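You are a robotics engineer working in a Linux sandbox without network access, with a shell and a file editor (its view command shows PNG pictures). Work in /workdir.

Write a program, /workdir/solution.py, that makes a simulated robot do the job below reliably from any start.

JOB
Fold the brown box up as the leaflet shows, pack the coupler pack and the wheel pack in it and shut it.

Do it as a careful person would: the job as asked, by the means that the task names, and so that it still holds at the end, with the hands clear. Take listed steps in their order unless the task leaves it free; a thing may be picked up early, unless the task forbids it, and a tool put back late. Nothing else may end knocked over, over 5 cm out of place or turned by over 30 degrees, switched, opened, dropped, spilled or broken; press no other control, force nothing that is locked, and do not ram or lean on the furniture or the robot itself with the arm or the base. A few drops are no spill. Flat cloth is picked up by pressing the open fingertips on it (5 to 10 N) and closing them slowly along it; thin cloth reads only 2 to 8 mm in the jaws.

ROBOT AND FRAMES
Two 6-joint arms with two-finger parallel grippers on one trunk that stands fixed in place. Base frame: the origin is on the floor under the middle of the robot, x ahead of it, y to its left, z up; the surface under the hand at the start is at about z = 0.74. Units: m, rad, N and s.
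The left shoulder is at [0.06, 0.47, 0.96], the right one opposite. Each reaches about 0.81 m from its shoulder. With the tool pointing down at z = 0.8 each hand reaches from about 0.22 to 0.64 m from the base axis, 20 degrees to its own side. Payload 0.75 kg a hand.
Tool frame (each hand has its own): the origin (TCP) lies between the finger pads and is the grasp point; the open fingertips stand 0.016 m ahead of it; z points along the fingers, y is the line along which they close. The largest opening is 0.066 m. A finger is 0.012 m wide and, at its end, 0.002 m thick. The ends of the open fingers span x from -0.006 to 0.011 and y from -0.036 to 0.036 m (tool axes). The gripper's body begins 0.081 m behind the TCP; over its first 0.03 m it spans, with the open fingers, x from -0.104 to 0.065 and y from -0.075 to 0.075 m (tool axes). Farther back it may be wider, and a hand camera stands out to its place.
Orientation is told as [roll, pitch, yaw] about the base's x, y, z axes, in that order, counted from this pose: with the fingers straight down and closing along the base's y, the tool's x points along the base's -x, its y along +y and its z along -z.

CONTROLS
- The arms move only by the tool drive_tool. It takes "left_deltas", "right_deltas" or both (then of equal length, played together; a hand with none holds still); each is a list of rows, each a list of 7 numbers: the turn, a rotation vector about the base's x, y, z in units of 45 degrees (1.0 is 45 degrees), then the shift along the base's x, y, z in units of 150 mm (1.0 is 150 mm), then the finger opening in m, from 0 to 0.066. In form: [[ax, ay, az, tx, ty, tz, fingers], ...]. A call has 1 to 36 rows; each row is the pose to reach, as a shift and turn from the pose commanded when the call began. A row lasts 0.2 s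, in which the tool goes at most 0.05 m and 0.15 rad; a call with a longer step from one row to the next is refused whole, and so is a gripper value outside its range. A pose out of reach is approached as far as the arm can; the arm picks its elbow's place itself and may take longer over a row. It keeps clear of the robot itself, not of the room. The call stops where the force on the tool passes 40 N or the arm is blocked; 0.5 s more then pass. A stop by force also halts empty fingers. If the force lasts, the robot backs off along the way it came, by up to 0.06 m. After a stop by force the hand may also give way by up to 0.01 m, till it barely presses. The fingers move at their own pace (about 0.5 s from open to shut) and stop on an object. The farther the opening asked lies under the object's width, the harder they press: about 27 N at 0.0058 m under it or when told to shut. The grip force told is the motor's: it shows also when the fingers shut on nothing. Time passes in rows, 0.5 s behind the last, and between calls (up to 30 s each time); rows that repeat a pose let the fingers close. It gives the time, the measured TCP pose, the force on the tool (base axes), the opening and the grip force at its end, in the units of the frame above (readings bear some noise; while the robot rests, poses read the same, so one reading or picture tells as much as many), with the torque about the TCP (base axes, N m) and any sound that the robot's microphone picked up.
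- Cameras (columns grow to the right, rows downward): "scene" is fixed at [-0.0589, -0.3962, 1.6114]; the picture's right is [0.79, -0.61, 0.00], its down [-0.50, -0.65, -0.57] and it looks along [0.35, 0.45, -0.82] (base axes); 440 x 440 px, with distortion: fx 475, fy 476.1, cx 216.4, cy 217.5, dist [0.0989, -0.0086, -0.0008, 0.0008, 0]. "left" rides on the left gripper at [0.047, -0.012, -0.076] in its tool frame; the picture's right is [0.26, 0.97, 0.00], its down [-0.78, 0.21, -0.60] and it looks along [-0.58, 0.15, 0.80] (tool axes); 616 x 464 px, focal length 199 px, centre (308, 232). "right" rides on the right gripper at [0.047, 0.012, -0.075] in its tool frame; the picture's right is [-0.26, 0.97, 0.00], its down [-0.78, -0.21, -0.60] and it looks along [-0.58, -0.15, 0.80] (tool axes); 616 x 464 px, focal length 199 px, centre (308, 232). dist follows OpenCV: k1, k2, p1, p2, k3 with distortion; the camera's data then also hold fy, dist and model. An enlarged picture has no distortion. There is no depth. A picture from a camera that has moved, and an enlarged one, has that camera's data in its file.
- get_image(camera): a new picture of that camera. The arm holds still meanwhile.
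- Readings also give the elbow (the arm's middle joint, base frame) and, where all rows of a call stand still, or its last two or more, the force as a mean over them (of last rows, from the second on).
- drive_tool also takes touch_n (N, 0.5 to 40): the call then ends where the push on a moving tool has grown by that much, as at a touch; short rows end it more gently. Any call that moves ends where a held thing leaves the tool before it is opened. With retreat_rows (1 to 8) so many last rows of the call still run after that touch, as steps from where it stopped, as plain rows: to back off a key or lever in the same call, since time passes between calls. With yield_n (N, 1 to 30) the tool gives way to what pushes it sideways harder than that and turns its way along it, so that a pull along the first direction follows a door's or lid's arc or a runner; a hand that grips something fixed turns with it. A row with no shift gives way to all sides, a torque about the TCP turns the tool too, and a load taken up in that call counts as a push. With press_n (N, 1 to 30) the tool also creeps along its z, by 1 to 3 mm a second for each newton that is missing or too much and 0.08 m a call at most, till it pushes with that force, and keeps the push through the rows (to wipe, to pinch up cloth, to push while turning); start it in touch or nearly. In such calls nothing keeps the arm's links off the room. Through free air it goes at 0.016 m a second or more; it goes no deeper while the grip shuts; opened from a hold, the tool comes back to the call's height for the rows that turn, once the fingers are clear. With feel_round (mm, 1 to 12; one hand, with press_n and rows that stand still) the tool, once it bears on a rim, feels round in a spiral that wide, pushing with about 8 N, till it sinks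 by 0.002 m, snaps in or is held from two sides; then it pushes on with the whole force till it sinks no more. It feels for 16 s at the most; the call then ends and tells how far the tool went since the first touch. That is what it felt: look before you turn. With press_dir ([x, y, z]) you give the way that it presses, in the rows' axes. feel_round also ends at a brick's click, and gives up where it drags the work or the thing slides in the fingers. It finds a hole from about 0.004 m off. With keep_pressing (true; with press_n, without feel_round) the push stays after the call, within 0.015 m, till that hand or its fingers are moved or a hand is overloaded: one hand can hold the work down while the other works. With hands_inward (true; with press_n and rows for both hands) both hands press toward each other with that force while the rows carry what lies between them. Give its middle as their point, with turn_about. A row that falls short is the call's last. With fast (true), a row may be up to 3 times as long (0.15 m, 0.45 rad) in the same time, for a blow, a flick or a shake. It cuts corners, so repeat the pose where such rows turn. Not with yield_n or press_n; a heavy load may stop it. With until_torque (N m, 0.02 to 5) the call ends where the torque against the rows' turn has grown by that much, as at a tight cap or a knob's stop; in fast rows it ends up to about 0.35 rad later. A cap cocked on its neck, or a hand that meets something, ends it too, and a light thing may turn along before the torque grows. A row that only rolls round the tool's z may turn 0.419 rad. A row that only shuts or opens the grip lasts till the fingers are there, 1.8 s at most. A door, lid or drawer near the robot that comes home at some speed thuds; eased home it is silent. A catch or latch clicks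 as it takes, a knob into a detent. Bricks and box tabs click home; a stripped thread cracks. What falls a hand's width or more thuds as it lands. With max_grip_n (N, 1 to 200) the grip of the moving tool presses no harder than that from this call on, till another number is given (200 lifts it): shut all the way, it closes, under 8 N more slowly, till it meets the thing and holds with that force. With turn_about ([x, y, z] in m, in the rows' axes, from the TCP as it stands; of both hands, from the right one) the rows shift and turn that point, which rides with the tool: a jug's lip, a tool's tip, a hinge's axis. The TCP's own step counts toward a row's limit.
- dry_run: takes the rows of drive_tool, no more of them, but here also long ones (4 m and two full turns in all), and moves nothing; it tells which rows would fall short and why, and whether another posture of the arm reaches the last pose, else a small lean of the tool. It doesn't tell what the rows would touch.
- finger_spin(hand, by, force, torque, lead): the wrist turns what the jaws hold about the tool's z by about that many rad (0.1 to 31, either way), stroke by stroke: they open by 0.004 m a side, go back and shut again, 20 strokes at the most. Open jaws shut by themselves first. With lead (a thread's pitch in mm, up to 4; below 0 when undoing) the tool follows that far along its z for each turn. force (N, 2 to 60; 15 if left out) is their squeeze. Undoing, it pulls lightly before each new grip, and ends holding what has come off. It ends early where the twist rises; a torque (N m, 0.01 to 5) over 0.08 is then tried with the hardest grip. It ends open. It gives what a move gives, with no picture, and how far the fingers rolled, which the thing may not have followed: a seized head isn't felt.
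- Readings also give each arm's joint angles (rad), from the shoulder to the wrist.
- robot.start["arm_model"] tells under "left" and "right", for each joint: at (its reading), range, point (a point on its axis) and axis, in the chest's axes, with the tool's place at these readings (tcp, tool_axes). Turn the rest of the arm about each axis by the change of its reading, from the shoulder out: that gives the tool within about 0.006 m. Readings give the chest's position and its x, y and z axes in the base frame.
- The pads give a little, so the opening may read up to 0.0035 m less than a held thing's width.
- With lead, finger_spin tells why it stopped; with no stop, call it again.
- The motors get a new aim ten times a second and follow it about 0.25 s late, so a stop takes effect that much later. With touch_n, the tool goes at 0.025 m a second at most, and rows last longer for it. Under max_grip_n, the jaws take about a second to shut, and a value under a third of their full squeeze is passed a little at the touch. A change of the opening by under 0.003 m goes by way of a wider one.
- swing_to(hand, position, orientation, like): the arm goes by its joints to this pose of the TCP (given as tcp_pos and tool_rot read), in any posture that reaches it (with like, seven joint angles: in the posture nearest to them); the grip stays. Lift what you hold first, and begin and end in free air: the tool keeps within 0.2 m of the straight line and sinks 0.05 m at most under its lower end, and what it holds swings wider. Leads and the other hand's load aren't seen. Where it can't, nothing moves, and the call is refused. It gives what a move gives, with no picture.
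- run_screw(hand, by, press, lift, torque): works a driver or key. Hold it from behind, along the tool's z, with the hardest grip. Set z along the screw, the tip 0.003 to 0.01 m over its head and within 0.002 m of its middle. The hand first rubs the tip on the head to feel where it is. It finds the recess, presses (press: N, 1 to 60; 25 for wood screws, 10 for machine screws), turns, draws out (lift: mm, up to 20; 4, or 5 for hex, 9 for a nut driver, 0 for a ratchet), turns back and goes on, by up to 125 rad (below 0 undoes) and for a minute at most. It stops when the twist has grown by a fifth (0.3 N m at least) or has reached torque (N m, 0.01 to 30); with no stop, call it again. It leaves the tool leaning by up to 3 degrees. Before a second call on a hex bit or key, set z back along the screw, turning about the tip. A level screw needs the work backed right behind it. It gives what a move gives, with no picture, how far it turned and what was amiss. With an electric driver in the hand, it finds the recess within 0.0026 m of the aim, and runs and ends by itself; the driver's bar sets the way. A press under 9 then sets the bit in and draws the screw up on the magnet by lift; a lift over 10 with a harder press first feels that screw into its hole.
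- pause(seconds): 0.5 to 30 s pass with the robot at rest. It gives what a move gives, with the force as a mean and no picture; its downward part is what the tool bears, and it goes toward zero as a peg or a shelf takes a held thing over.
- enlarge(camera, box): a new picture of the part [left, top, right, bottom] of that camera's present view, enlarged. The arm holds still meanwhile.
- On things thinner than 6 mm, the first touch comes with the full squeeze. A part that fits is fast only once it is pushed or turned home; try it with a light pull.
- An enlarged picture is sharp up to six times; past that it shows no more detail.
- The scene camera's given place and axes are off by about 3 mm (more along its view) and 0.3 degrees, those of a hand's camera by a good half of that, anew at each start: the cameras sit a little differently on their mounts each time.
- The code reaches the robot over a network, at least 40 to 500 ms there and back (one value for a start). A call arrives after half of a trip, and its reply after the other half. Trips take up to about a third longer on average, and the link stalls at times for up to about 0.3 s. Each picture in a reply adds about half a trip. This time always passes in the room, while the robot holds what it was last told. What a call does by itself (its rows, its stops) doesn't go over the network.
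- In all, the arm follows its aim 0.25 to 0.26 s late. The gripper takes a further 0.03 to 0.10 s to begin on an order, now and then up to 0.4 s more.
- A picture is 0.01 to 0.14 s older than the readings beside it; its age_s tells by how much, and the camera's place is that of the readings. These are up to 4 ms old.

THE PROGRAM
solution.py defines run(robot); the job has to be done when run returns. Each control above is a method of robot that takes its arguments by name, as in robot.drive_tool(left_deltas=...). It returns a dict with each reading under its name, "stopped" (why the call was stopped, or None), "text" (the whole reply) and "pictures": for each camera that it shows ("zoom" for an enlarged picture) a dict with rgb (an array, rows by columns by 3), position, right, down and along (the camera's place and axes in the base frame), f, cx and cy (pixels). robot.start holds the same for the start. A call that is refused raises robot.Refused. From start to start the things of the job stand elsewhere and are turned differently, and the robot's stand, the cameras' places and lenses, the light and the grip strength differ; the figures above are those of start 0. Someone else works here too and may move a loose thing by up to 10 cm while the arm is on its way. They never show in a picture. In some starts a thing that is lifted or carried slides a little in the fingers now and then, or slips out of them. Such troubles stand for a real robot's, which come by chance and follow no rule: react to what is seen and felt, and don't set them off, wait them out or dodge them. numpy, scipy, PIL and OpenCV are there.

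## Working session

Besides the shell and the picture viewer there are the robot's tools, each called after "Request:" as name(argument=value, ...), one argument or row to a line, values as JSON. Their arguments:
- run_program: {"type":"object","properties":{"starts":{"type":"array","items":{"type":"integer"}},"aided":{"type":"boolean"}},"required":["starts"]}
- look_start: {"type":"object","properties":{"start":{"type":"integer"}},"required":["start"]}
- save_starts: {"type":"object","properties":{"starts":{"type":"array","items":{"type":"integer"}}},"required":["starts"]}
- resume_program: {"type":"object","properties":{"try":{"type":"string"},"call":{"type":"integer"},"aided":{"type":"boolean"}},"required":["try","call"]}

Start 0 reads:
clock: 0.0
left_tcp_pos: [0.3251, 0.1407, 1.0601]
left_tool_rot: [0.01, 0.007, -0.002]
left_wrist_force: [0.1, 0.5, 0.5]
left_torque: [-0.05, 0.02, 0.0]
left_width: 0.0659
left_grasp_force: 0.1
left_joint angles: [0.894, 0.229, 0.0, 1.272, 0.0, 1.653, 0.892]
left_elbow: [0.1389, 0.372, 1.2389]
right_tcp_pos: [0.4051, -0.2341, 0.9696]
right_tool_rot: [-0.007, 0.009, 0.002]
right_wrist_force: [0.9, -0.6, 0.4]
right_torque: [-0.06, 0.03, -0.04]
right_width: 0.0659
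right_grasp_force: 0.0
right_joint angles: [0.6, 0.236, 0.0, 1.564, 0.0, 1.351, 0.597]
right_elbow: [0.166, -0.398, 1.2381]
chest position: [0.0001, -0.0, 0.9599]
chest axes: [[1.0, 0.0, 0.0], [0.0, 1.0, 0.0], [0.0, 0.0, 1.0]]
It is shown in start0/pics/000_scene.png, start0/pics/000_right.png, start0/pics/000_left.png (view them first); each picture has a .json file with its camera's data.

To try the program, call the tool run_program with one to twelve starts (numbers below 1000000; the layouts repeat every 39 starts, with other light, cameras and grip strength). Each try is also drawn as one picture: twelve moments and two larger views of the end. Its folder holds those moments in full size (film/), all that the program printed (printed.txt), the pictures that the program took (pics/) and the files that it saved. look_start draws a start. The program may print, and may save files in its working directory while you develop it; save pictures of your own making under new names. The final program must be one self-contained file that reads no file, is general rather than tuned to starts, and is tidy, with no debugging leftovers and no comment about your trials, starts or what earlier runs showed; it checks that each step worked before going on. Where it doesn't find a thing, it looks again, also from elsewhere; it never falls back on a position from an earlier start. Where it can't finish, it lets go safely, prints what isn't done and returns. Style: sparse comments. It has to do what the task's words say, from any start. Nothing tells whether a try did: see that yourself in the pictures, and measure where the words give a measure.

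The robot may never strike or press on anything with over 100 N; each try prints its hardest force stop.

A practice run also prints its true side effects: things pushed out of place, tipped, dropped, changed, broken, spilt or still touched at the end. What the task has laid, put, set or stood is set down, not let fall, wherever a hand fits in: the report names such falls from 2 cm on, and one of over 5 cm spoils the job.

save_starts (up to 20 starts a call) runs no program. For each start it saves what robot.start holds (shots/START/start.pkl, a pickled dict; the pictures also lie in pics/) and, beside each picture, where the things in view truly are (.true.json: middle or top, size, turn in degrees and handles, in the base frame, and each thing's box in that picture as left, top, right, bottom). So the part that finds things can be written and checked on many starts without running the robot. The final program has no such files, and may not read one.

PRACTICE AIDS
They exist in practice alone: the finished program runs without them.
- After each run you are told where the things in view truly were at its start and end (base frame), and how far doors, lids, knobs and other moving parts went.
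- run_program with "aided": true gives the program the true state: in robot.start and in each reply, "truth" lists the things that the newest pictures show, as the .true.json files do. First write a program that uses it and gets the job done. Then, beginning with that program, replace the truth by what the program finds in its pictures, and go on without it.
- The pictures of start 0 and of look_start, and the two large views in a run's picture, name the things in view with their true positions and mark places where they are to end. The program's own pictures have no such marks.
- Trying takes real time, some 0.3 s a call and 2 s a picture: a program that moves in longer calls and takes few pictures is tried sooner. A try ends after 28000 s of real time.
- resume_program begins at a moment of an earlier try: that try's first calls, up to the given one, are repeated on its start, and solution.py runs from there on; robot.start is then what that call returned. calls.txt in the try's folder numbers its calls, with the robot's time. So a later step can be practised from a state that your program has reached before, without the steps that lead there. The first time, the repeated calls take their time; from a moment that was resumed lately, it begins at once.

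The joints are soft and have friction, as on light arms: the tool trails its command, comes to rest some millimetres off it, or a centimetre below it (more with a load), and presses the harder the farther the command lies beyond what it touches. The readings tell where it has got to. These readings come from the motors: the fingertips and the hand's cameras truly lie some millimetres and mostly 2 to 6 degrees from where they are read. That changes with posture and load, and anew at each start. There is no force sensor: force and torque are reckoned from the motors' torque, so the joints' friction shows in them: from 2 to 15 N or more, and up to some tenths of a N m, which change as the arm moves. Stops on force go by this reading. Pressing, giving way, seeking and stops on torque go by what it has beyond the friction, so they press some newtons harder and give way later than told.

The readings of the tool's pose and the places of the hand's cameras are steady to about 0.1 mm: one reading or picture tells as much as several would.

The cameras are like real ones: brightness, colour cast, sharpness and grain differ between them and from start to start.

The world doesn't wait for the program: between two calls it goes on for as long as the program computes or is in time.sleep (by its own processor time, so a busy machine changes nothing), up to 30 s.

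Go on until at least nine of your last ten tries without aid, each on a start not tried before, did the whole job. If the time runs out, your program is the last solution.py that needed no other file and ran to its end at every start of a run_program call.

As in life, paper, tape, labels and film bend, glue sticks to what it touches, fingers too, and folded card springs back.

```bash
cd /workdir && ls -laR . | head -50 && for f in start0/pics/*.json; do echo $f; cat $f; echo; done; nproc; free -g; python3 -V; pip list 2>/dev/null
```

```text
.:
total 16
drwxr-xr-x  4 agent agent 4096 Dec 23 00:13 .
drwxr-xr-x 22 root  root  4096 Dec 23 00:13 ..
drwxr-xr-x  2 agent agent 4096 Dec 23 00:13 pics
drwxr-xr-x  3 agent agent 4096 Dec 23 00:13 start0

./pics:
total 8
drwxr-xr-x 2 agent agent 4096 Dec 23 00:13 .
drwxr-xr-x 4 agent agent 4096 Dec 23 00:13 ..

./start0:
total 12
drwxr-xr-x 3 agent agent 4096 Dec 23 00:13 .
drwxr-xr-x 4 agent agent 4096 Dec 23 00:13 ..
drwxr-xr-x 2 agent agent 4096 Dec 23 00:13 pics

./start0/pics:
total 1096
drwxr-xr-x 2 agent agent   4096 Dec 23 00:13 .
drwxr-xr-x 3 agent agent   4096 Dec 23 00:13 ..
-rw-r--r-- 1 agent agent    198 Jan  1  1970 000_left.json
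-rw-r--r-- 1 agent agent 392305 Jan  1  1970 000_left.png
-rw-r--r-- 1 agent agent    200 Jan  1  1970 000_right.json
-rw-r--r-- 1 agent agent 397004 Jan  1  1970 000_right.png
-rw-r--r-- 1 agent agent    279 Jan  1  1970 000_scene.json
-rw-r--r-- 1 agent agent 309197 Jan  1  1970 000_scene.png
start0/pics/000_left.json
{"position": [0.2779, 0.1278, 1.1348], "right": [-0.2549, 0.9668, 0.0127], "down": [0.7802, 0.1979, 0.5934], "along": [0.5712, 0.1612, -0.8048], "f": 199.2, "cx": 308.0, "cy": 232.0, "age_s": 0.031}
start0/pics/000_right.json
{"position": [0.3586, -0.2207, 1.046], "right": [0.2537, 0.9673, -0.0066], "down": [0.7811, -0.2008, 0.5913], "along": [0.5705, -0.1553, -0.8065], "f": 199.2, "cx": 308.0, "cy": 232.0, "age_s": 0.032}
start0/pics/000_scene.json
{"position": [-0.0589, -0.3962, 1.6114], "right": [0.7898, -0.6134, 0.0], "down": [-0.5045, -0.6495, -0.5688], "along": [0.3489, 0.4492, -0.8225], "f": 475.0, "cx": 216.4, "cy": 217.5, "fy": 476.1, "dist": [0.0989, -0.0086, -0.0008, 0.0008, 0], "model": "radial", "age_s": 0.029}
2
               total        used        free      shared  buff/cache   available
Mem:               3           0           3           0           0           3
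Swap:              0           0           0
Python 3.13.15
```

View /workdir/start0/pics/000_scene.png

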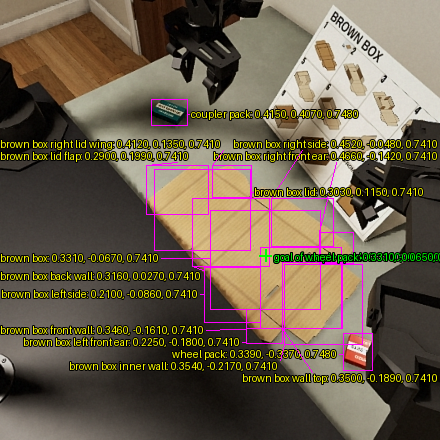

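View /workdir/start0/pics/000_right.png

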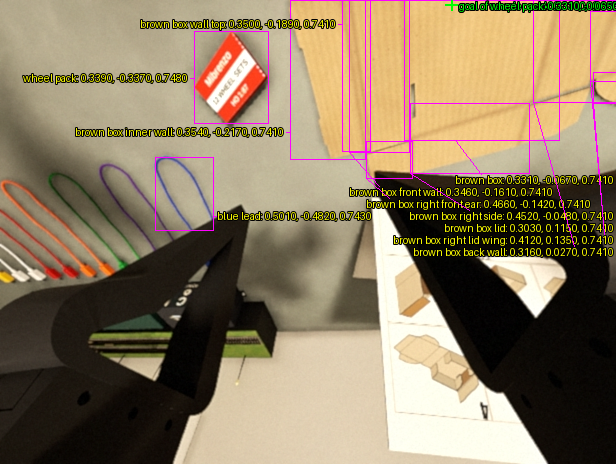

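View /workdir/start0/pics/000_left.png

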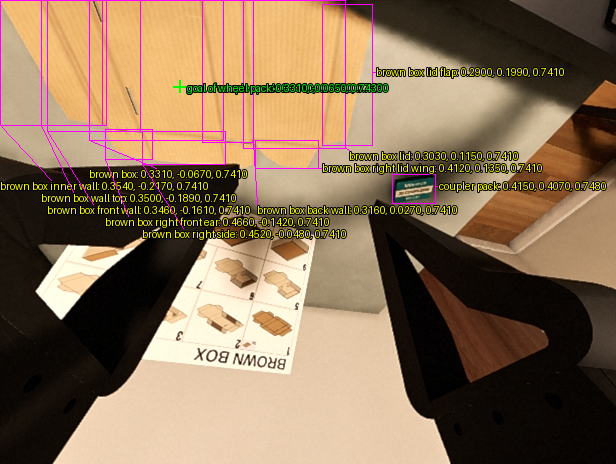

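Request:
save_starts(
  starts=[0,1,2,3,4,5,6,7,8,9,10,11,12,13,14,15,16,17,18,19],
)

```text
shots/0: start.pkl, pics/000_scene.true.json, pics/000_right.true.json, pics/000_left.true.json
shots/1: start.pkl, pics/000_scene.true.json, pics/000_right.true.json, pics/000_left.true.json
shots/2: start.pkl, pics/000_scene.true.json, pics/000_right.true.json, pics/000_left.true.json
shots/3: start.pkl, pics/000_scene.true.json, pics/000_right.true.json, pics/000_left.true.json
shots/4: start.pkl, pics/000_scene.true.json, pics/000_right.true.json, pics/000_left.true.json
shots/5: start.pkl, pics/000_scene.true.json, pics/000_right.true.json, pics/000_left.true.json
shots/6: start.pkl, pics/000_scene.true.json, pics/000_right.true.json, pics/000_left.true.json
shots/7: start.pkl, pics/000_scene.true.json, pics/000_right.true.json, pics/000_left.true.json
shots/8: start.pkl, pics/000_scene.true.json, pics/000_right.true.json, pics/000_left.true.json
shots/9: start.pkl, pics/000_scene.true.json, pics/000_right.true.json, pics/000_left.true.json
shots/10: start.pkl, pics/000_scene.true.json, pics/000_right.true.json, pics/000_left.true.json
shots/11: start.pkl, pics/000_scene.true.json, pics/000_right.true.json, pics/000_left.true.json
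shots/12: start.pkl, pics/000_scene.true.json, pics/000_right.true.json, pics/000_left.true.json
shots/13: start.pkl, pics/000_scene.true.json, pics/000_right.true.json, pics/000_left.true.json
shots/14: start.pkl, pics/000_scene.true.json, pics/000_right.true.json, pics/000_left.true.json
shots/15: start.pkl, pics/000_scene.true.json, pics/000_right.true.json, pics/000_left.true.json
shots/16: start.pkl, pics/000_scene.true.json, pics/000_right.true.json, pics/000_left.true.json
shots/17: start.pkl, pics/000_scene.true.json, pics/000_right.true.json, pics/000_left.true.json
shots/18: start.pkl, pics/000_scene.true.json, pics/000_right.true.json, pics/000_left.true.json
shots/19: start.pkl, pics/000_scene.true.json, pics/000_right.true.json, pics/000_left.true.json
```

```bash
cd /workdir && ls shots/0 shots/0/pics && python3 -c "
import json,pickle
for c in ['scene','right','left']:
    d=json.load(open(f'shots/0/pics/000_{c}.true.json'))
    print(c)
    if isinstance(d,dict):
        for k,v in d.items(): print(k,v)
    else:
        for t in d: print(t)
s=pickle.load(open('shots/0/start.pkl','rb'))
for k,v in s.items():
    if k=='pictures':
        for c,p in v.items(): print(c,{a:(b if a!='rgb' else b.shape) for a,b in p.items()})
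    else: print(k,':',v)
import numpy,scipy,cv2,PIL
print(numpy.__version__,scipy.__version__,cv2.__version__,PIL.__version__)
try:
    import matplotlib; print('mpl')
except Exception as e: print(e)
try:
    import mujoco; print('mujoco')
except Exception as e: print(e)
"
```

```text
shots/0:
pics
start.pkl

shots/0/pics:
000_left.json
000_left.png
000_left.true.json
000_right.json
000_right.png
000_right.true.json
000_scene.json
000_scene.png
000_scene.true.json
scene
time_s 0.0
things [{'name': 'brown box', 'centre': [0.331, -0.067, 0.741], 'size': [0.193, 0.138, 0.003], 'yaw': 9.0, 'tilt': 0, 'foot_top_z': [0.74, 0.743], 'box': [210, 210, 320, 309]}, {'name': 'coupler pack', 'centre': [0.415, 0.407, 0.748], 'size': [0.075, 0.05, 0.017], 'yaw': 114.0, 'tilt': 0, 'foot_top_z': [0.74, 0.757], 'box': [151, 99, 187, 125]}, {'name': 'brown box inside', 'top': [0.331, -0.065, 0.743], 'size': [0.166, 0.101], 'yaw': 9.0}, {'name': 'wheel pack', 'centre': [0.339, -0.337, 0.748], 'size': [0.075, 0.05, 0.017], 'yaw': 120.0, 'tilt': 0, 'foot_top_z': [0.74, 0.757], 'box': [343, 333, 372, 370]}, {'name': 'brown box inner wall', 'centre': [0.354, -0.217, 0.741], 'handles': [[0.357, -0.234, 0.741]], 'moves': 'turns', 'axis': [-0.99, -0.15, 0.0], 'pivot': [0.351, -0.192, 0.741], 'now': -0.0, 'shut_open': [90.0, 0.0], 'box': [284, 264, 362, 344]}, {'name': 'brown box wall top', 'centre': [0.35, -0.189, 0.741], 'moves': 'turns', 'axis': [-0.99, -0.15, 0.0], 'pivot': [0.35, -0.186, 0.741], 'now': -0.0, 'shut_open': [90.0, 0.0], 'box': [282, 262, 342, 328]}, {'name': 'brown box front wall', 'centre': [0.346, -0.161, 0.741], 'moves': 'turns', 'axis': [-0.99, -0.15, 0.0], 'pivot': [0.342, -0.135, 0.741], 'now': -0.0, 'shut_open': [90.0, 0.0], 'box': [260, 247, 341, 328]}, {'name': 'brown box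 right front ear', 'centre': [0.466, -0.142, 0.741], 'handles': [[0.466, -0.165, 0.741]], 'moves': 'turns', 'axis': [-0.99, -0.15, 0.0], 'pivot': [0.462, -0.113, 0.741], 'now': -0.0, 'shut_open': [90.0, 0.0], 'box': [319, 232, 353, 263]}, {'name': 'brown box left front ear', 'centre': [0.225, -0.18, 0.741], 'handles': [[0.239, -0.201, 0.741]], 'moves': 'turns', 'axis': [-0.99, -0.15, 0.0], 'pivot': [0.22, -0.151, 0.741], 'now': -0.0, 'shut_open': [90.0, 0.0], 'box': [246, 309, 282, 343]}, {'name': 'brown box right side', 'centre': [0.452, -0.048, 0.741], 'moves': 'turns', 'axis': [0.15, -0.99, 0.0], 'pivot': [0.426, -0.052, 0.741], 'now': 0.0, 'shut_open': [90.0, 0.0], 'box': [271, 198, 333, 246]}, {'name': 'brown box lid', 'centre': [0.303, 0.115, 0.741], 'moves': 'turns', 'axis': [0.99, 0.15, 0.0], 'pivot': [0.313, 0.052, 0.741], 'now': -0.0, 'shut_open': [90.0, 0.0], 'box': [154, 169, 250, 250]}, {'name': 'brown box lid flap', 'centre': [0.29, 0.199, 0.741], 'handles': [[0.288, 0.213, 0.741]], 'moves': 'turns', 'axis': [0.99, 0.15, 0.0], 'pivot': [0.293, 0.178, 0.741], 'now': 0.0, 'shut_open': [90.0, 0.0], 'box': [146, 165, 208, 214]}, {'name': 'brown box right lid wing', 'centre': [0.412, 0.135, 0.741], 'handles': [[0.426, 0.15, 0.741]], 'moves': 'turns', 'axis': [0.15, -0.99, 0.0], 'pivot': [0.394, 0.129, 0.741], 'now': 0.0, 'shut_open': [90.0, 0.0], 'box': [212, 165, 251, 197]}, {'name': 'brown box back wall', 'centre': [0.316, 0.027, 0.741], 'moves': 'turns', 'axis': [0.99, 0.15, 0.0], 'pivot': [0.32, 0.001, 0.741], 'now': -0.0, 'shut_open': [90.0, 0.0], 'box': [192, 198, 269, 266]}, {'name': 'brown box left side', 'centre': [0.21, -0.086, 0.741], 'moves': 'turns', 'axis': [-0.15, 0.99, 0.0], 'pivot': [0.236, -0.082, 0.741], 'now': 0.0, 'shut_open': [90.0, 0.0], 'box':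 [204, 267, 260, 322]}, {'name': 'blue lead', 'centre': [0.501, -0.482, 0.743], 'corners': [[0.417, -0.463, 0.742], [0.418, -0.501, 0.742], [0.605, -0.509, 0.747], [0.605, -0.455, 0.747]], 'top_z': 0.747}]
right
time_s 0.0
things [{'name': 'brown box', 'centre': [0.331, -0.067, 0.741], 'size': [0.193, 0.138, 0.003], 'yaw': 9.0, 'tilt': 0, 'foot_top_z': [0.74, 0.743], 'box': [404, 0, 559, 140]}, {'name': 'coupler pack', 'centre': [0.415, 0.407, 0.748], 'size': [0.075, 0.05, 0.017], 'yaw': 114.0, 'tilt': 0, 'foot_top_z': [0.74, 0.757]}, {'name': 'brown box inside', 'top': [0.331, -0.065, 0.743], 'size': [0.166, 0.101], 'yaw': 9.0}, {'name': 'wheel pack', 'centre': [0.339, -0.337, 0.748], 'size': [0.075, 0.05, 0.017], 'yaw': 120.0, 'tilt': 0, 'foot_top_z': [0.74, 0.757], 'box': [194, 31, 268, 123]}, {'name': 'brown box inner wall', 'centre': [0.354, -0.217, 0.741], 'handles': [[0.357, -0.234, 0.741]], 'moves': 'turns', 'axis': [-0.99, -0.15, 0.0], 'pivot': [0.351, -0.192, 0.741], 'now': -0.0, 'shut_open': [90.0, 0.0], 'box': [290, 0, 365, 159]}, {'name': 'brown box wall top', 'centre': [0.35, -0.189, 0.741], 'moves': 'turns', 'axis': [-0.99, -0.15, 0.0], 'pivot': [0.35, -0.186, 0.741], 'now': -0.0, 'shut_open': [90.0, 0.0], 'box': [342, 0, 370, 151]}, {'name': 'brown box front wall', 'centre': [0.346, -0.161, 0.741], 'moves': 'turns', 'axis': [-0.99, -0.15, 0.0], 'pivot': [0.342, -0.135, 0.741], 'now': -0.0, 'shut_open': [90.0, 0.0], 'box': [349, 0, 409, 152]}, {'name': 'brown box right front ear', 'centre': [0.466, -0.142, 0.741], 'handles': [[0.466, -0.165, 0.741]], 'moves': 'turns', 'axis': [-0.99, -0.15, 0.0], 'pivot': [0.462, -0.113, 0.741], 'now': -0.0, 'shut_open': [90.0, 0.0], 'box': [366, 141, 412, 178]}, {'name': 'brown box left front ear', 'centre': [0.225, -0.18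, 0.741], 'handles': [[0.239, -0.201, 0.741]], 'moves': 'turns', 'axis': [-0.99, -0.15, 0.0], 'pivot': [0.22, -0.151, 0.741], 'now': -0.0, 'shut_open': [90.0, 0.0]}, {'name': 'brown box right side', 'centre': [0.452, -0.048, 0.741], 'moves': 'turns', 'axis': [0.15, -0.99, 0.0], 'pivot': [0.426, -0.052, 0.741], 'now': 0.0, 'shut_open': [90.0, 0.0], 'box': [410, 103, 529, 173]}, {'name': 'brown box lid', 'centre': [0.303, 0.115, 0.741], 'moves': 'turns', 'axis': [0.99, 0.15, 0.0], 'pivot': [0.313, 0.052, 0.741], 'now': -0.0, 'shut_open': [90.0, 0.0], 'box': [590, 11, 616, 81]}, {'name': 'brown box lid flap', 'centre': [0.29, 0.199, 0.741], 'handles': [[0.288, 0.213, 0.741]], 'moves': 'turns', 'axis': [0.99, 0.15, 0.0], 'pivot': [0.293, 0.178, 0.741], 'now': 0.0, 'shut_open': [90.0, 0.0]}, {'name': 'brown box right lid wing', 'centre': [0.412, 0.135, 0.741], 'handles': [[0.426, 0.15, 0.741]], 'moves': 'turns', 'axis': [0.15, -0.99, 0.0], 'pivot': [0.394, 0.129, 0.741], 'now': 0.0, 'shut_open': [90.0, 0.0], 'box': [593, 72, 616, 103]}, {'name': 'brown box back wall', 'centre': [0.316, 0.027, 0.741], 'moves': 'turns', 'axis': [0.99, 0.15, 0.0], 'pivot': [0.32, 0.001, 0.741], 'now': -0.0, 'shut_open': [90.0, 0.0], 'box': [533, 0, 616, 102]}, {'name': 'brown box left side', 'centre': [0.21, -0.086, 0.741], 'moves': 'turns', 'axis': [-0.15, 0.99, 0.0], 'pivot': [0.236, -0.082, 0.741], 'now': 0.0, 'shut_open': [90.0, 0.0]}, {'name': 'blue lead', 'centre': [0.501, -0.482, 0.743], 'corners': [[0.417, -0.463, 0.742], [0.418, -0.501, 0.742], [0.605, -0.509, 0.747], [0.605, -0.455, 0.747]], 'top_z': 0.747, 'box': [155, 157, 213, 230]}]
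left
time_s 0.0
things [{'name': 'brown box', 'centre': [0.331, -0.067, 0.741], 'size': [0.193, 0.138, 0.003], 'yaw': 9.0, 'tilt': 0, 'foot_top_z': [0.74, 0.743], 'box': [89, 0, 223, 140]}, {'name': 'coupler pack', 'centre': [0.415, 0.407, 0.748], 'size': [0.075, 0.05, 0.017], 'yaw': 114.0, 'tilt': 0, 'foot_top_z': [0.74, 0.757], 'box': [392, 174, 435, 203]}, {'name': 'brown box inside', 'top': [0.331, -0.065, 0.743], 'size': [0.166, 0.101], 'yaw': 9.0}, {'name': 'wheel pack', 'centre': [0.339, -0.337, 0.748], 'size': [0.075, 0.05, 0.017], 'yaw': 120.0, 'tilt': 0, 'foot_top_z': [0.74, 0.757]}, {'name': 'brown box inner wall', 'centre': [0.354, -0.217, 0.741], 'handles': [[0.357, -0.234, 0.741]], 'moves': 'turns', 'axis': [-0.99, -0.15, 0.0], 'pivot': [0.351, -0.192, 0.741], 'now': -0.0, 'shut_open': [90.0, 0.0], 'box': [0, 0, 102, 125]}, {'name': 'brown box wall top', 'centre': [0.35, -0.189, 0.741], 'moves': 'turns', 'axis': [-0.99, -0.15, 0.0], 'pivot': [0.35, -0.186, 0.741], 'now': -0.0, 'shut_open': [90.0, 0.0], 'box': [41, 0, 106, 125]}, {'name': 'brown box front wall', 'centre': [0.346, -0.161, 0.741], 'moves': 'turns', 'axis': [-0.99, -0.15, 0.0], 'pivot': [0.342, -0.135, 0.741], 'now': -0.0, 'shut_open': [90.0, 0.0], 'box': [47, 0, 140, 131]}, {'name': 'brown box right front ear', 'centre': [0.466, -0.142, 0.741], 'handles': [[0.466, -0.165, 0.741]], 'moves': 'turns', 'axis': [-0.99, -0.15, 0.0], 'pivot': [0.462, -0.113, 0.741], 'now': -0.0, 'shut_open': [90.0, 0.0], 'box': [105, 129, 152, 159]}, {'name': 'brown box left front ear', 'centre': [0.225, -0.18, 0.741], 'handles': [[0.239, -0.201, 0.741]], 'moves': 'turns', 'axis': [-0.99, -0.15, 0.0], 'pivot': [0.22, -0.151, 0.741], 'now': -0.0, 'shut_open': [90.0, 0.0]}, {'name': 'brown box right side', 'centre': [0.452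, -0.048, 0.741], 'moves': 'turns', 'axis': [0.15, -0.99, 0.0], 'pivot': [0.426, -0.052, 0.741], 'now': 0.0, 'shut_open': [90.0, 0.0], 'box': [142, 131, 225, 164]}, {'name': 'brown box lid', 'centre': [0.303, 0.115, 0.741], 'moves': 'turns', 'axis': [0.99, 0.15, 0.0], 'pivot': [0.313, 0.052, 0.741], 'now': -0.0, 'shut_open': [90.0, 0.0], 'box': [243, 0, 345, 148]}, {'name': 'brown box lid flap', 'centre': [0.29, 0.199, 0.741], 'handles': [[0.288, 0.213, 0.741]], 'moves': 'turns', 'axis': [0.99, 0.15, 0.0], 'pivot': [0.293, 0.178, 0.741], 'now': 0.0, 'shut_open': [90.0, 0.0], 'box': [322, 4, 372, 145]}, {'name': 'brown box right lid wing', 'centre': [0.412, 0.135, 0.741], 'handles': [[0.426, 0.15, 0.741]], 'moves': 'turns', 'axis': [0.15, -0.99, 0.0], 'pivot': [0.394, 0.129, 0.741], 'now': 0.0, 'shut_open': [90.0, 0.0], 'box': [255, 140, 318, 168]}, {'name': 'brown box back wall', 'centre': [0.316, 0.027, 0.741], 'moves': 'turns', 'axis': [0.99, 0.15, 0.0], 'pivot': [0.32, 0.001, 0.741], 'now': -0.0, 'shut_open': [90.0, 0.0], 'box': [202, 0, 253, 142]}, {'name': 'brown box left side', 'centre': [0.21, -0.086, 0.741], 'moves': 'turns', 'axis': [-0.15, 0.99, 0.0], 'pivot': [0.236, -0.082, 0.741], 'now': 0.0, 'shut_open': [90.0, 0.0]}, {'name': 'blue lead', 'centre': [0.501, -0.482, 0.743], 'corners': [[0.417, -0.463, 0.742], [0.418, -0.501, 0.742], [0.605, -0.509, 0.747], [0.605, -0.455, 0.747]], 'top_z': 0.747}]
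stopped : None
text : clock: 0.0
left_tcp_pos: [0.3251, 0.1407, 1.0601]
left_tool_rot: [0.01, 0.007, -0.002]
left_wrist_force: [0.1, 0.5, 0.5]
left_torque: [-0.05, 0.02, 0.0]
left_width: 0.0659
left_grasp_force: 0.1
left_joint angles: [0.894, 0.229, 0.0, 1.272, 0.0, 1.653, 0.892]
left_elbow: [0.1389, 0.372, 1.2389]
right_tcp_pos: [0.4051, -0.2341, 0.9696]
right_tool_rot: [-0.007, 0.009, 0.002]
right_wrist_force: [0.9, -0.6, 0.4]
right_torque: [-0.06, 0.03, -0.04]
right_width: 0.0659
right_grasp_force: 0.0
right_joint angles: [0.6, 0.236, 0.0, 1.564, 0.0, 1.351, 0.597]
right_elbow: [0.166, -0.398, 1.2381]
chest position: [0.0001, -0.0, 0.9599]
chest axes: [[1.0, 0.0, 0.0], [0.0, 1.0, 0.0], [0.0, 0.0, 1.0]]
clock : 0.0
left_tcp_pos : [0.3251, 0.1407, 1.0601]
left_tool_rot : [0.01, 0.007, -0.002]
left_wrist_force : [0.1, 0.5, 0.5]
left_torque : [-0.05, 0.02, 0.0]
left_width : 0.0659
left_grasp_force : 0.1
left_joint angles : [0.894, 0.229, 0.0, 1.272, 0.0, 1.653, 0.892]
left_elbow : [0.1389, 0.372, 1.2389]
right_tcp_pos : [0.4051, -0.2341, 0.9696]
right_tool_rot : [-0.007, 0.009, 0.002]
right_wrist_force : [0.9, -0.6, 0.4]
right_torque : [-0.06, 0.03, -0.04]
right_width : 0.0659
right_grasp_force : 0.0
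right_joint angles : [0.6, 0.236, 0.0, 1.564, 0.0, 1.351, 0.597]
right_elbow : [0.166, -0.398, 1.2381]
chest position : [0.0001, -0.0, 0.9599]
chest axes : [[1.0, 0.0, 0.0], [0.0, 1.0, 0.0], [0.0, 0.0, 1.0]]
scene {'position': array([-0.0589, -0.3962,  1.6114]), 'right': array([ 0.7898, -0.6134,  0.    ]), 'down': array([-0.5045, -0.6495, -0.5688]), 'along': array([ 0.3489,  0.4492, -0.8225]), 'f': 475.0, 'cx': 216.4, 'cy': 217.5, 'fy': 476.1, 'dist': array([ 0.0989, -0.0086, -0.0008,  0.0008,  0.    ]), 'model': 'radial', 'age_s': 0.029, 'rgb': (440, 440, 3)}
right {'position': array([ 0.3586, -0.2207,  1.046 ]), 'right': array([ 0.2537,  0.9673, -0.0066]), 'down': array([ 0.7811, -0.2008,  0.5913]), 'along': array([ 0.5705, -0.1553, -0.8065]), 'f': 199.2, 'cx': 308.0, 'cy': 232.0, 'age_s': 0.032, 'rgb': (464, 616, 3)}
left {'position': array([0.2779, 0.1278, 1.1348]), 'right': array([-0.2549,  0.9668,  0.0127]), 'down': array([0.7802, 0.1979, 0.5934]), 'along': array([ 0.5712,  0.1612, -0.8048]), 'f': 199.2, 'cx': 308.0, 'cy': 232.0, 'age_s': 0.031, 'rgb': (464, 616, 3)}
arm_model : {'left': {'at': [0.89308, 0.22881, 0.0, 1.27217, 0.00017, 1.65352, 0.89117], 'range': [[-3.05433, 3.05433], [-1.81514, 1.22173], [0.0, 0.0], [0.03491, 3.10669], [-3.05433, 3.05433], [-1.8326, 2.19911], [-3.05433, 3.05433]], 'point': [[0.06, 0.47, -0.048], [0.06, 0.47, 0.0], [0.06, 0.47, 0.0], [0.139, 0.3718, 0.2787], [0.2641, 0.2164, 0.2927], [0.3266, 0.1387, 0.2996], [0.3258, 0.1397, 0.1949]], 'axis': [[0.0, 0.0, -1.0], [0.779, 0.627, 0.0], [0.0, 0.0, 0.0], [0.779, 0.627, 0.0], [-0.6254, 0.7771, -0.0699], [0.7791, 0.6269, -0.0002], [0.0083, -0.0099, 0.9999]], 'slides': [False, False, False, False, False, False, False], 'tcp': [0.3251, 0.1407, 0.0999], 'tool_axes': [[-1.0, 0.0012, 0.0075],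 [0.0013, 1.0, 0.0099], [-0.0075, 0.0099, -0.9999]]}, 'right': {'at': [0.5997, 0.23649, 0.0, 1.56451, -0.00035, 1.35141, 0.59708], 'range': [[-3.05433, 3.05433], [-1.81514, 1.22173], [0.0, 0.0], [0.03491, 3.10669], [-3.05433, 3.05433], [-1.8326, 2.19911], [-3.05433, 3.05433]], 'point': [[0.06, -0.47, -0.0481], [0.06, -0.47, 0.0], [0.06, -0.47, 0.0], [0.1658, -0.3977, 0.2777], [0.3265, -0.2878, 0.2321], [0.4069, -0.2328, 0.2093], [0.406, -0.2335, 0.1045]], 'axis': [[0.0, 0.0, 1.0], [-0.5644, 0.8255, 0.0], [0.0, 0.0, 0.0], [-0.5644, 0.8255, 0.0], [0.8037, 0.5495, -0.2282], [-0.5645, 0.8254, -0.0003], [-0.0088, -0.0063, -0.9999]], 'slides': [False, False, False, False, False, False, False], 'tcp': [0.4052, -0.2341, 0.0095], 'tool_axes': [[-1.0, -0.002, 0.008], [-0.002, 1.0, -0.0063], [-0.008, -0.0063, -0.9999]]}}
2.3.5 1.16.1 4.12.0 12.3.0
No module named 'matplotlib'
mujoco
```

Request:
save_starts(
  starts=[20,21,22,23,24,25,26,27,28,29,30,31,32,33,34,35,36,37,38],
)

```text
shots/20: start.pkl, pics/000_scene.true.json, pics/000_right.true.json, pics/000_left.true.json
shots/21: start.pkl, pics/000_scene.true.json, pics/000_right.true.json, pics/000_left.true.json
shots/22: start.pkl, pics/000_scene.true.json, pics/000_right.true.json, pics/000_left.true.json
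shots/23: start.pkl, pics/000_scene.true.json, pics/000_right.true.json, pics/000_left.true.json
shots/24: start.pkl, pics/000_scene.true.json, pics/000_right.true.json, pics/000_left.true.json
shots/25: start.pkl, pics/000_scene.true.json, pics/000_right.true.json, pics/000_left.true.json
shots/26: start.pkl, pics/000_scene.true.json, pics/000_right.true.json, pics/000_left.true.json
shots/27: start.pkl, pics/000_scene.true.json, pics/000_right.true.json, pics/000_left.true.json
shots/28: start.pkl, pics/000_scene.true.json, pics/000_right.true.json, pics/000_left.true.json
shots/29: start.pkl, pics/000_scene.true.json, pics/000_right.true.json, pics/000_left.true.json
shots/30: start.pkl, pics/000_scene.true.json, pics/000_right.true.json, pics/000_left.true.json
shots/31: start.pkl, pics/000_scene.true.json, pics/000_right.true.json, pics/000_left.true.json
shots/32: start.pkl, pics/000_scene.true.json, pics/000_right.true.json, pics/000_left.true.json
shots/33: start.pkl, pics/000_scene.true.json, pics/000_right.true.json, pics/000_left.true.json
shots/34: start.pkl, pics/000_scene.true.json, pics/000_right.true.json, pics/000_left.true.json
shots/35: start.pkl, pics/000_scene.true.json, pics/000_right.true.json, pics/000_left.true.json
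shots/36: start.pkl, pics/000_scene.true.json, pics/000_right.true.json, pics/000_left.true.json
shots/37: start.pkl, pics/000_scene.true.json, pics/000_right.true.json, pics/000_left.true.json
shots/38: start.pkl, pics/000_scene.true.json, pics/000_right.true.json, pics/000_left.true.json
```

```bash
cd /workdir && mkdir -p dev && cat > dev/ov.py <<'E'
import json,pickle,numpy as np
from PIL import Image
ims=[]
for s in range(39):
    d=json.load(open(f'shots/{s}/pics/000_scene.true.json'))
    T={t['name']:t for t in d['things']}
    st=pickle.load(open(f'shots/{s}/start.pkl','rb'))
    b=T['brown box']
    print(s,b['centre'],b['size'],b['yaw'],'lid',T['brown box lid']['centre'][:2], *[(T[n]['centre'][:2],T[n]['size'],T[n]['yaw']) if n in T else None for n in ['coupler pack','wheel pack']], [n for n in T if 'brown' not in n and 'pack' not in n], np.round(st['pictures']['scene']['position'],2), st['chest position'])
    ims.append(st['pictures']['scene']['rgb'])
for k in range(0,39,12):
    sub=ims[k:k+12]
    while len(sub)<12: sub.append(np.zeros_like(ims[0]))
    Image.fromarray(np.vstack([np.hstack(sub[i*4:i*4+4]) for i in range(3)])).save(f'dev/ov{k}.png')
E
python3 dev/ov.py
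```

```text
0 [0.331, -0.067, 0.741] [0.193, 0.138, 0.003] 9.0 lid [0.303, 0.115] ([0.415, 0.407], [0.075, 0.05, 0.017], 114.0) ([0.339, -0.337], [0.075, 0.05, 0.017], 120.0) ['blue lead'] [-0.06 -0.4   1.61] [0.0001, -0.0, 0.9599]
1 [0.357, -0.009, 0.741] [0.193, 0.138, 0.003] -8.0 lid [0.382, 0.173] ([0.313, 0.369], [0.075, 0.05, 0.017], 94.0) ([0.481, -0.398], [0.075, 0.05, 0.017], 45.0) [] [-0.22  0.39  1.5 ] [-0.0001, 0.0, 0.9598]
2 [0.434, 0.014, 0.741] [0.193, 0.138, 0.003] -174.0 lid [0.452, -0.169] ([0.411, 0.297], [0.075, 0.05, 0.017], 124.0) ([0.331, -0.339], [0.075, 0.05, 0.017], 115.0) [] [-0.26 -1.28  1.79] [-0.0, 0.0001, 0.9601]
3 [0.355, -0.056, 0.741] [0.193, 0.138, 0.003] -13.0 lid [0.396, 0.123] ([0.373, 0.331], [0.075, 0.05, 0.017], -142.0) ([0.402, -0.366], [0.075, 0.05, 0.017], 102.0) [] [-0.02 -0.15  2.11] [0.0003, -0.0001, 0.96]
4 [0.399, 0.007, 0.741] [0.193, 0.138, 0.003] -23.0 lid [0.47, 0.177] ([0.347, 0.333], [0.075, 0.05, 0.017], 90.0) ([0.423, -0.285], [0.075, 0.05, 0.017], -15.0) [] [ 0.15 -0.65  1.43] [-0.0001, 0.0001, 0.9599]
5 [0.347, -0.109, 0.741] [0.193, 0.138, 0.003] -38.0 lid [0.459, 0.037] ([0.477, 0.218], [0.075, 0.05, 0.017], 138.0) ([0.537, -0.302], [0.075, 0.05, 0.017], 141.0) [] [0.29 0.6  1.47] [-0.0, -0.0, 0.9601]
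6 [0.297, -0.091, 0.741] [0.193, 0.138, 0.003] 7.0 lid [0.274, 0.092] ([0.356, 0.309], [0.075, 0.05, 0.017], -135.0) ([0.51, -0.394], [0.075, 0.05, 0.017], -155.0) ['blue lead'] [0.32 0.73 1.45] [0.0, 0.0, 0.96]
7 [0.411, -0.176, 0.741] [0.193, 0.138, 0.003] -2.0 lid [0.417, 0.009] ([0.368, 0.237], [0.075, 0.05, 0.017], -45.0) ([0.627, -0.479], [0.075, 0.05, 0.017], -51.0) [] [-0.24  0.34  1.45] [0.0001, -0.0, 0.96]
8 [0.422, -0.024, 0.741] [0.193, 0.138, 0.003] 11.0 lid [0.388, 0.157] ([0.469, 0.348], [0.075, 0.05, 0.017], -152.0) ([0.448, -0.303], [0.075, 0.05, 0.017], 58.0) [] [0.29 0.71 1.5 ] [0.0001, -0.0002, 0.96]
9 [0.357, -0.129, 0.741] [0.193, 0.138, 0.003] 4.0 lid [0.344, 0.054] ([0.404, 0.294], [0.075, 0.05, 0.017], -12.0) ([0.375, -0.39], [0.075, 0.05, 0.017], -90.0) [] [ 0.   -0.99  1.67] [0.0, -0.0001, 0.9602]
10 [0.435, -0.052, 0.741] [0.193, 0.138, 0.003] -9.0 lid [0.464, 0.131] ([0.406, 0.349], [0.075, 0.05, 0.017], -77.0) ([0.465, -0.356], [0.075, 0.05, 0.017], -126.0) [] [ 0.39 -0.79  1.35] [0.0, 0.0, 0.96]
11 [0.39, -0.008, 0.741] [0.193, 0.138, 0.003] 13.0 lid [0.347, 0.171] ([0.348, 0.402], [0.075, 0.05, 0.017], -135.0) ([0.402, -0.427], [0.075, 0.05, 0.017], -147.0) [] [-0.29  0.68  1.8 ] [-0.0001, 0.0, 0.9599]
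12 [0.408, -0.061, 0.741] [0.193, 0.138, 0.003] 22.0 lid [0.339, 0.11] ([0.326, 0.358], [0.075, 0.05, 0.017], -68.0) ([0.346, -0.269], [0.075, 0.05, 0.017], -46.0) [] [0.16 0.79 1.35] [-0.0, 0.0001, 0.9599]
13 [0.372, -0.09, 0.741] [0.193, 0.138, 0.003] -6.0 lid [0.391, 0.094] ([0.568, 0.261], [0.075, 0.05, 0.017], 118.0) ([0.326, -0.369], [0.075, 0.05, 0.017], 21.0) [] [0.28 0.64 1.45] [0.0001, -0.0, 0.9599]
14 [0.381, -0.017, 0.741] [0.193, 0.138, 0.003] 18.0 lid [0.325, 0.158] ([0.317, 0.509], [0.075, 0.05, 0.017], -108.0) ([0.299, -0.315], [0.075, 0.05, 0.017], 85.0) [] [0.02 0.87 1.4 ] [0.0002, 0.0, 0.9598]
15 [0.291, -0.063, 0.741] [0.193, 0.138, 0.003] -18.0 lid [0.348, 0.112] ([0.324, 0.294], [0.075, 0.05, 0.017], -49.0) ([0.422, -0.434], [0.075, 0.05, 0.017], 94.0) ['box leaflet', 'blue lead'] [ 0.01 -0.53  1.67] [-0.0, 0.0001, 0.96]
16 [0.446, -0.029, 0.741] [0.193, 0.138, 0.003] 1.0 lid [0.442, 0.155] ([0.525, 0.347], [0.075, 0.05, 0.017], 39.0) ([0.381, -0.305], [0.075, 0.05, 0.017], 77.0) [] [ 0.28 -0.74  1.46] [-0.0001, 0.0, 0.9601]
17 [0.392, -0.106, 0.741] [0.193, 0.138, 0.003] 37.0 lid [0.281, 0.041] ([0.541, 0.415], [0.075, 0.05, 0.017], 36.0) ([0.417, -0.464], [0.075, 0.05, 0.017], 12.0) [] [ 0.14 -0.76  1.54] [0.0002, 0.0002, 0.9601]
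18 [0.416, -0.039, 0.741] [0.193, 0.138, 0.003] 9.0 lid [0.386, 0.142] ([0.314, 0.39], [0.075, 0.05, 0.017], 87.0) ([0.368, -0.308], [0.075, 0.05, 0.017], -43.0) [] [ 0.16 -0.7   1.41] [0.0001, 0.0001, 0.96]
19 [0.285, -0.06, 0.741] [0.193, 0.138, 0.003] 10.0 lid [0.253, 0.122] ([0.441, 0.307], [0.075, 0.05, 0.017], -149.0) ([0.386, -0.341], [0.075, 0.05, 0.017], -132.0) [] [ 0.37 -0.79  1.34] [0.0, -0.0001, 0.96]
20 [0.338, 0.048, 0.741] [0.193, 0.138, 0.003] -13.0 lid [0.38, 0.227] ([0.532, 0.35], [0.075, 0.05, 0.017], -14.0) ([0.461, -0.332], [0.075, 0.05, 0.017], 106.0) [] [-0.18 -0.55  1.89] [0.0, -0.0001, 0.9599]
21 [0.356, -0.074, 0.741] [0.193, 0.138, 0.003] 5.0 lid [0.34, 0.11] ([0.309, 0.29], [0.075, 0.05, 0.017], 97.0) ([0.331, -0.323], [0.075, 0.05, 0.017], -45.0) ['blue lead', 'blue plug'] [ 0.02 -0.45  1.61] [0.0001, 0.0, 0.9598]
22 [0.425, -0.063, 0.741] [0.193, 0.138, 0.003] 165.0 lid [0.377, -0.241] ([0.47, 0.285], [0.075, 0.05, 0.017], 101.0) ([0.375, -0.446], [0.075, 0.05, 0.017], 11.0) [] [ 0.18 -1.06  1.75] [-0.0, -0.0001, 0.96]
23 [0.391, -0.013, 0.741] [0.193, 0.138, 0.003] 16.0 lid [0.339, 0.163] ([0.323, 0.37], [0.075, 0.05, 0.017], 142.0) ([0.391, -0.348], [0.075, 0.05, 0.017], 148.0) [] [ 0.15 -0.72  1.39] [-0.0, 0.0, 0.96]
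24 [0.36, -0.1, 0.741] [0.193, 0.138, 0.003] 8.0 lid [0.334, 0.083] ([0.402, 0.307], [0.075, 0.05, 0.017], -130.0) ([0.426, -0.444], [0.075, 0.05, 0.017], -49.0) [] [-0.26 -0.91  2.23] [-0.0002, 0.0001, 0.96]
25 [0.342, -0.017, 0.741] [0.193, 0.138, 0.003] -11.0 lid [0.379, 0.164] ([0.324, 0.497], [0.075, 0.05, 0.017], 76.0) ([0.455, -0.334], [0.075, 0.05, 0.017], 162.0) [] [-0.48 -0.87  2.07] [0.0002, 0.0, 0.9601]
26 [0.319, -0.12, 0.741] [0.193, 0.138, 0.003] -24.0 lid [0.395, 0.048] ([0.394, 0.269], [0.075, 0.05, 0.017], 142.0) ([0.344, -0.409], [0.075, 0.05, 0.017], -171.0) [] [-0.44  0.96  1.91] [-0.0001, -0.0001, 0.96]
27 [0.342, -0.014, 0.741] [0.193, 0.138, 0.003] -13.0 lid [0.382, 0.166] ([0.588, 0.349], [0.075, 0.05, 0.017], -150.0) ([0.475, -0.424], [0.075, 0.05, 0.017], -88.0) [] [ 0.17 -0.78  1.46] [-0.0, 0.0001, 0.9599]
28 [0.363, -0.066, 0.741] [0.193, 0.138, 0.003] -36.0 lid [0.471, 0.083] ([0.566, 0.314], [0.075, 0.05, 0.017], -140.0) ([0.304, -0.354], [0.075, 0.05, 0.017], 49.0) [] [ 0.15 -0.11  1.82] [-0.0, 0.0001, 0.9601]
29 [0.436, -0.114, 0.741] [0.193, 0.138, 0.003] 27.0 lid [0.353, 0.05] ([0.506, 0.356], [0.075, 0.05, 0.017], 27.0) ([0.393, -0.397], [0.075, 0.05, 0.017], 155.0) [] [ 0.04 -0.97  1.7 ] [0.0001, 0.0001, 0.9598]
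30 [0.43, -0.125, 0.741] [0.193, 0.138, 0.003] 27.0 lid [0.348, 0.04] ([0.485, 0.33], [0.075, 0.05, 0.017], 110.0) ([0.436, -0.415], [0.075, 0.05, 0.017], -152.0) [] [-0.29  0.62  1.75] [-0.0001, 0.0001, 0.9603]
31 [0.416, -0.182, 0.741] [0.193, 0.138, 0.003] -15.0 lid [0.462, -0.004] ([0.339, 0.307], [0.075, 0.05, 0.017], -158.0) ([0.291, -0.415], [0.075, 0.05, 0.017], 173.0) [] [-0.51 -0.81  2.14] [-0.0, 0.0, 0.9601]
32 [0.384, -0.003, 0.741] [0.193, 0.138, 0.003] -8.0 lid [0.41, 0.18] ([0.401, 0.362], [0.075, 0.05, 0.017], -105.0) ([0.274, -0.239], [0.075, 0.05, 0.017], -89.0) [] [ 0.25 -0.66  1.47] [-0.0002, -0.0, 0.9602]
33 [0.366, -0.149, 0.741] [0.193, 0.138, 0.003] 1.0 lid [0.361, 0.035] ([0.304, 0.261], [0.075, 0.05, 0.017], 98.0) ([0.507, -0.342], [0.075, 0.05, 0.017], -86.0) [] [-0.22  0.47  1.37] [-0.0, -0.0, 0.9599]
34 [0.386, -0.103, 0.741] [0.193, 0.138, 0.003] -3.0 lid [0.394, 0.081] ([0.477, 0.303], [0.075, 0.05, 0.017], -16.0) ([0.624, -0.408], [0.075, 0.05, 0.017], 154.0) ['green lead', 'purple lead'] [0.25 0.67 1.43] [-0.0001, 0.0, 0.96]
35 [0.364, -0.037, 0.741] [0.193, 0.138, 0.003] 35.0 lid [0.257, 0.113] ([0.4, 0.344], [0.075, 0.05, 0.017], -22.0) ([0.321, -0.347], [0.075, 0.05, 0.017], 103.0) [] [ 0.32 -1.13  1.6 ] [0.0003, -0.0002, 0.96]
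36 [0.387, 0.026, 0.741] [0.193, 0.138, 0.003] -25.0 lid [0.465, 0.193] ([0.569, 0.377], [0.075, 0.05, 0.017], -59.0) ([0.316, -0.219], [0.075, 0.05, 0.017], -59.0) [] [0.26 0.79 1.45] [0.0, 0.0, 0.9599]
37 [0.291, -0.096, 0.741] [0.193, 0.138, 0.003] 4.0 lid [0.277, 0.087] ([0.33, 0.28], [0.075, 0.05, 0.017], 27.0) ([0.369, -0.378], [0.075, 0.05, 0.017], 176.0) [] [ 0.2  -0.36  1.73] [0.0, -0.0, 0.96]
38 [0.46, -0.091, 0.741] [0.193, 0.138, 0.003] -3.0 lid [0.468, 0.094] ([0.294, 0.383], [0.075, 0.05, 0.017], -5.0) ([0.417, -0.341], [0.075, 0.05, 0.017], 75.0) [] [-0.47  0.95  2.06] [0.0002, 0.0001, 0.9599]
```

View /workdir/dev/ov0.png

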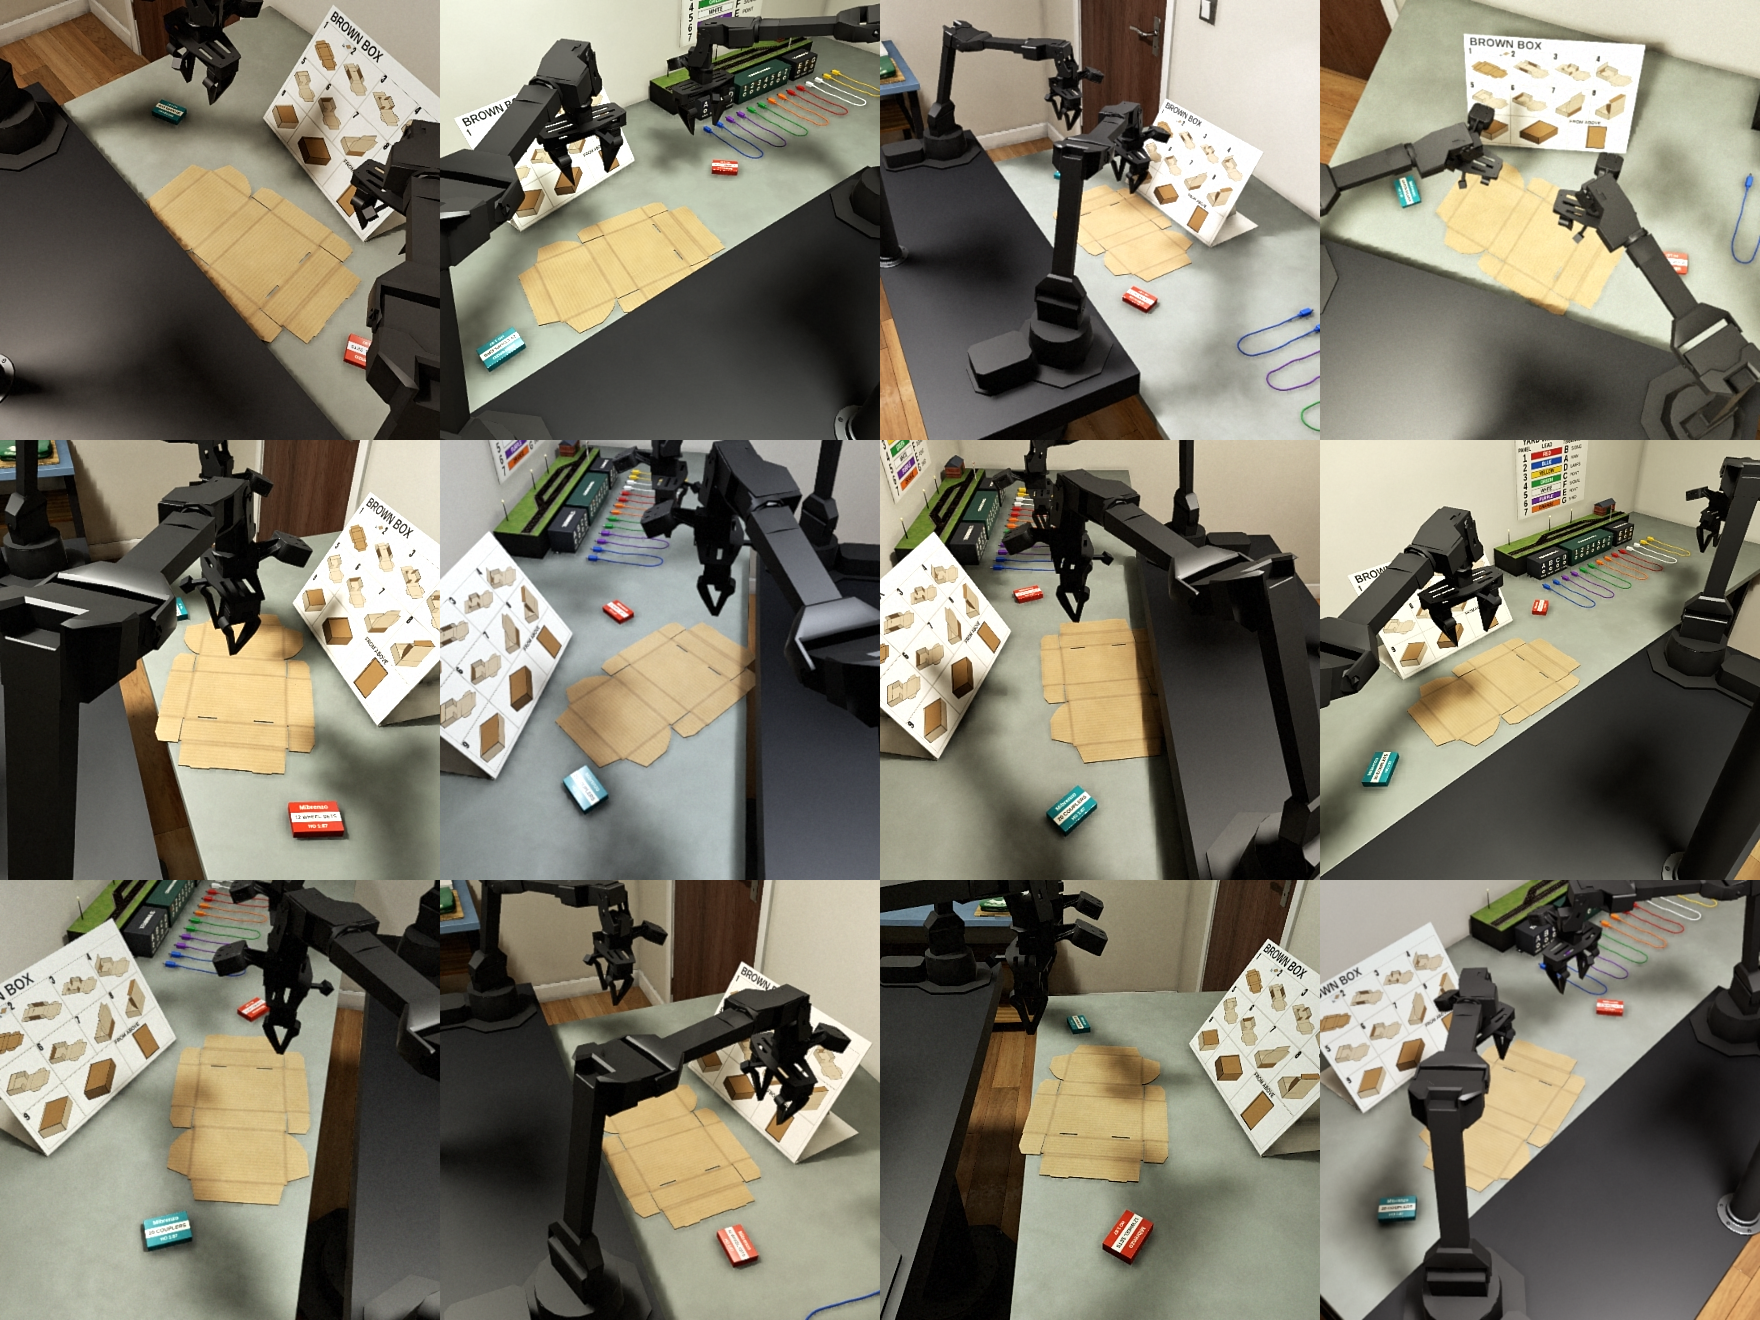

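```bash
cd /workdir && cat > solution.py <<'E'
import numpy as np
def run(robot):
    r=robot.enlarge(camera='scene',box=[0,35,180,215])
    print({k:v for k,v in r.items() if k!='pictures'})
    print({k:(v if k!='rgb' else v.shape) for k,v in r['pictures']['zoom'].items()})
    robot.enlarge(camera='scene',box=[0,110,180,290])
    robot.enlarge(camera='scene',box=[150,140,340,330])
    print([a for a in dir(robot) if not a.startswith('_')])
    r=robot.swing_to(hand='right',position=[0.40,-0.0,1.0],orientation=[0,-0.3,0.0])
    print(r['text'])
    robot.get_image(camera='right')
    robot.enlarge(camera='right',box=[154,0,462,232])
E
```

```text
(no output)
```

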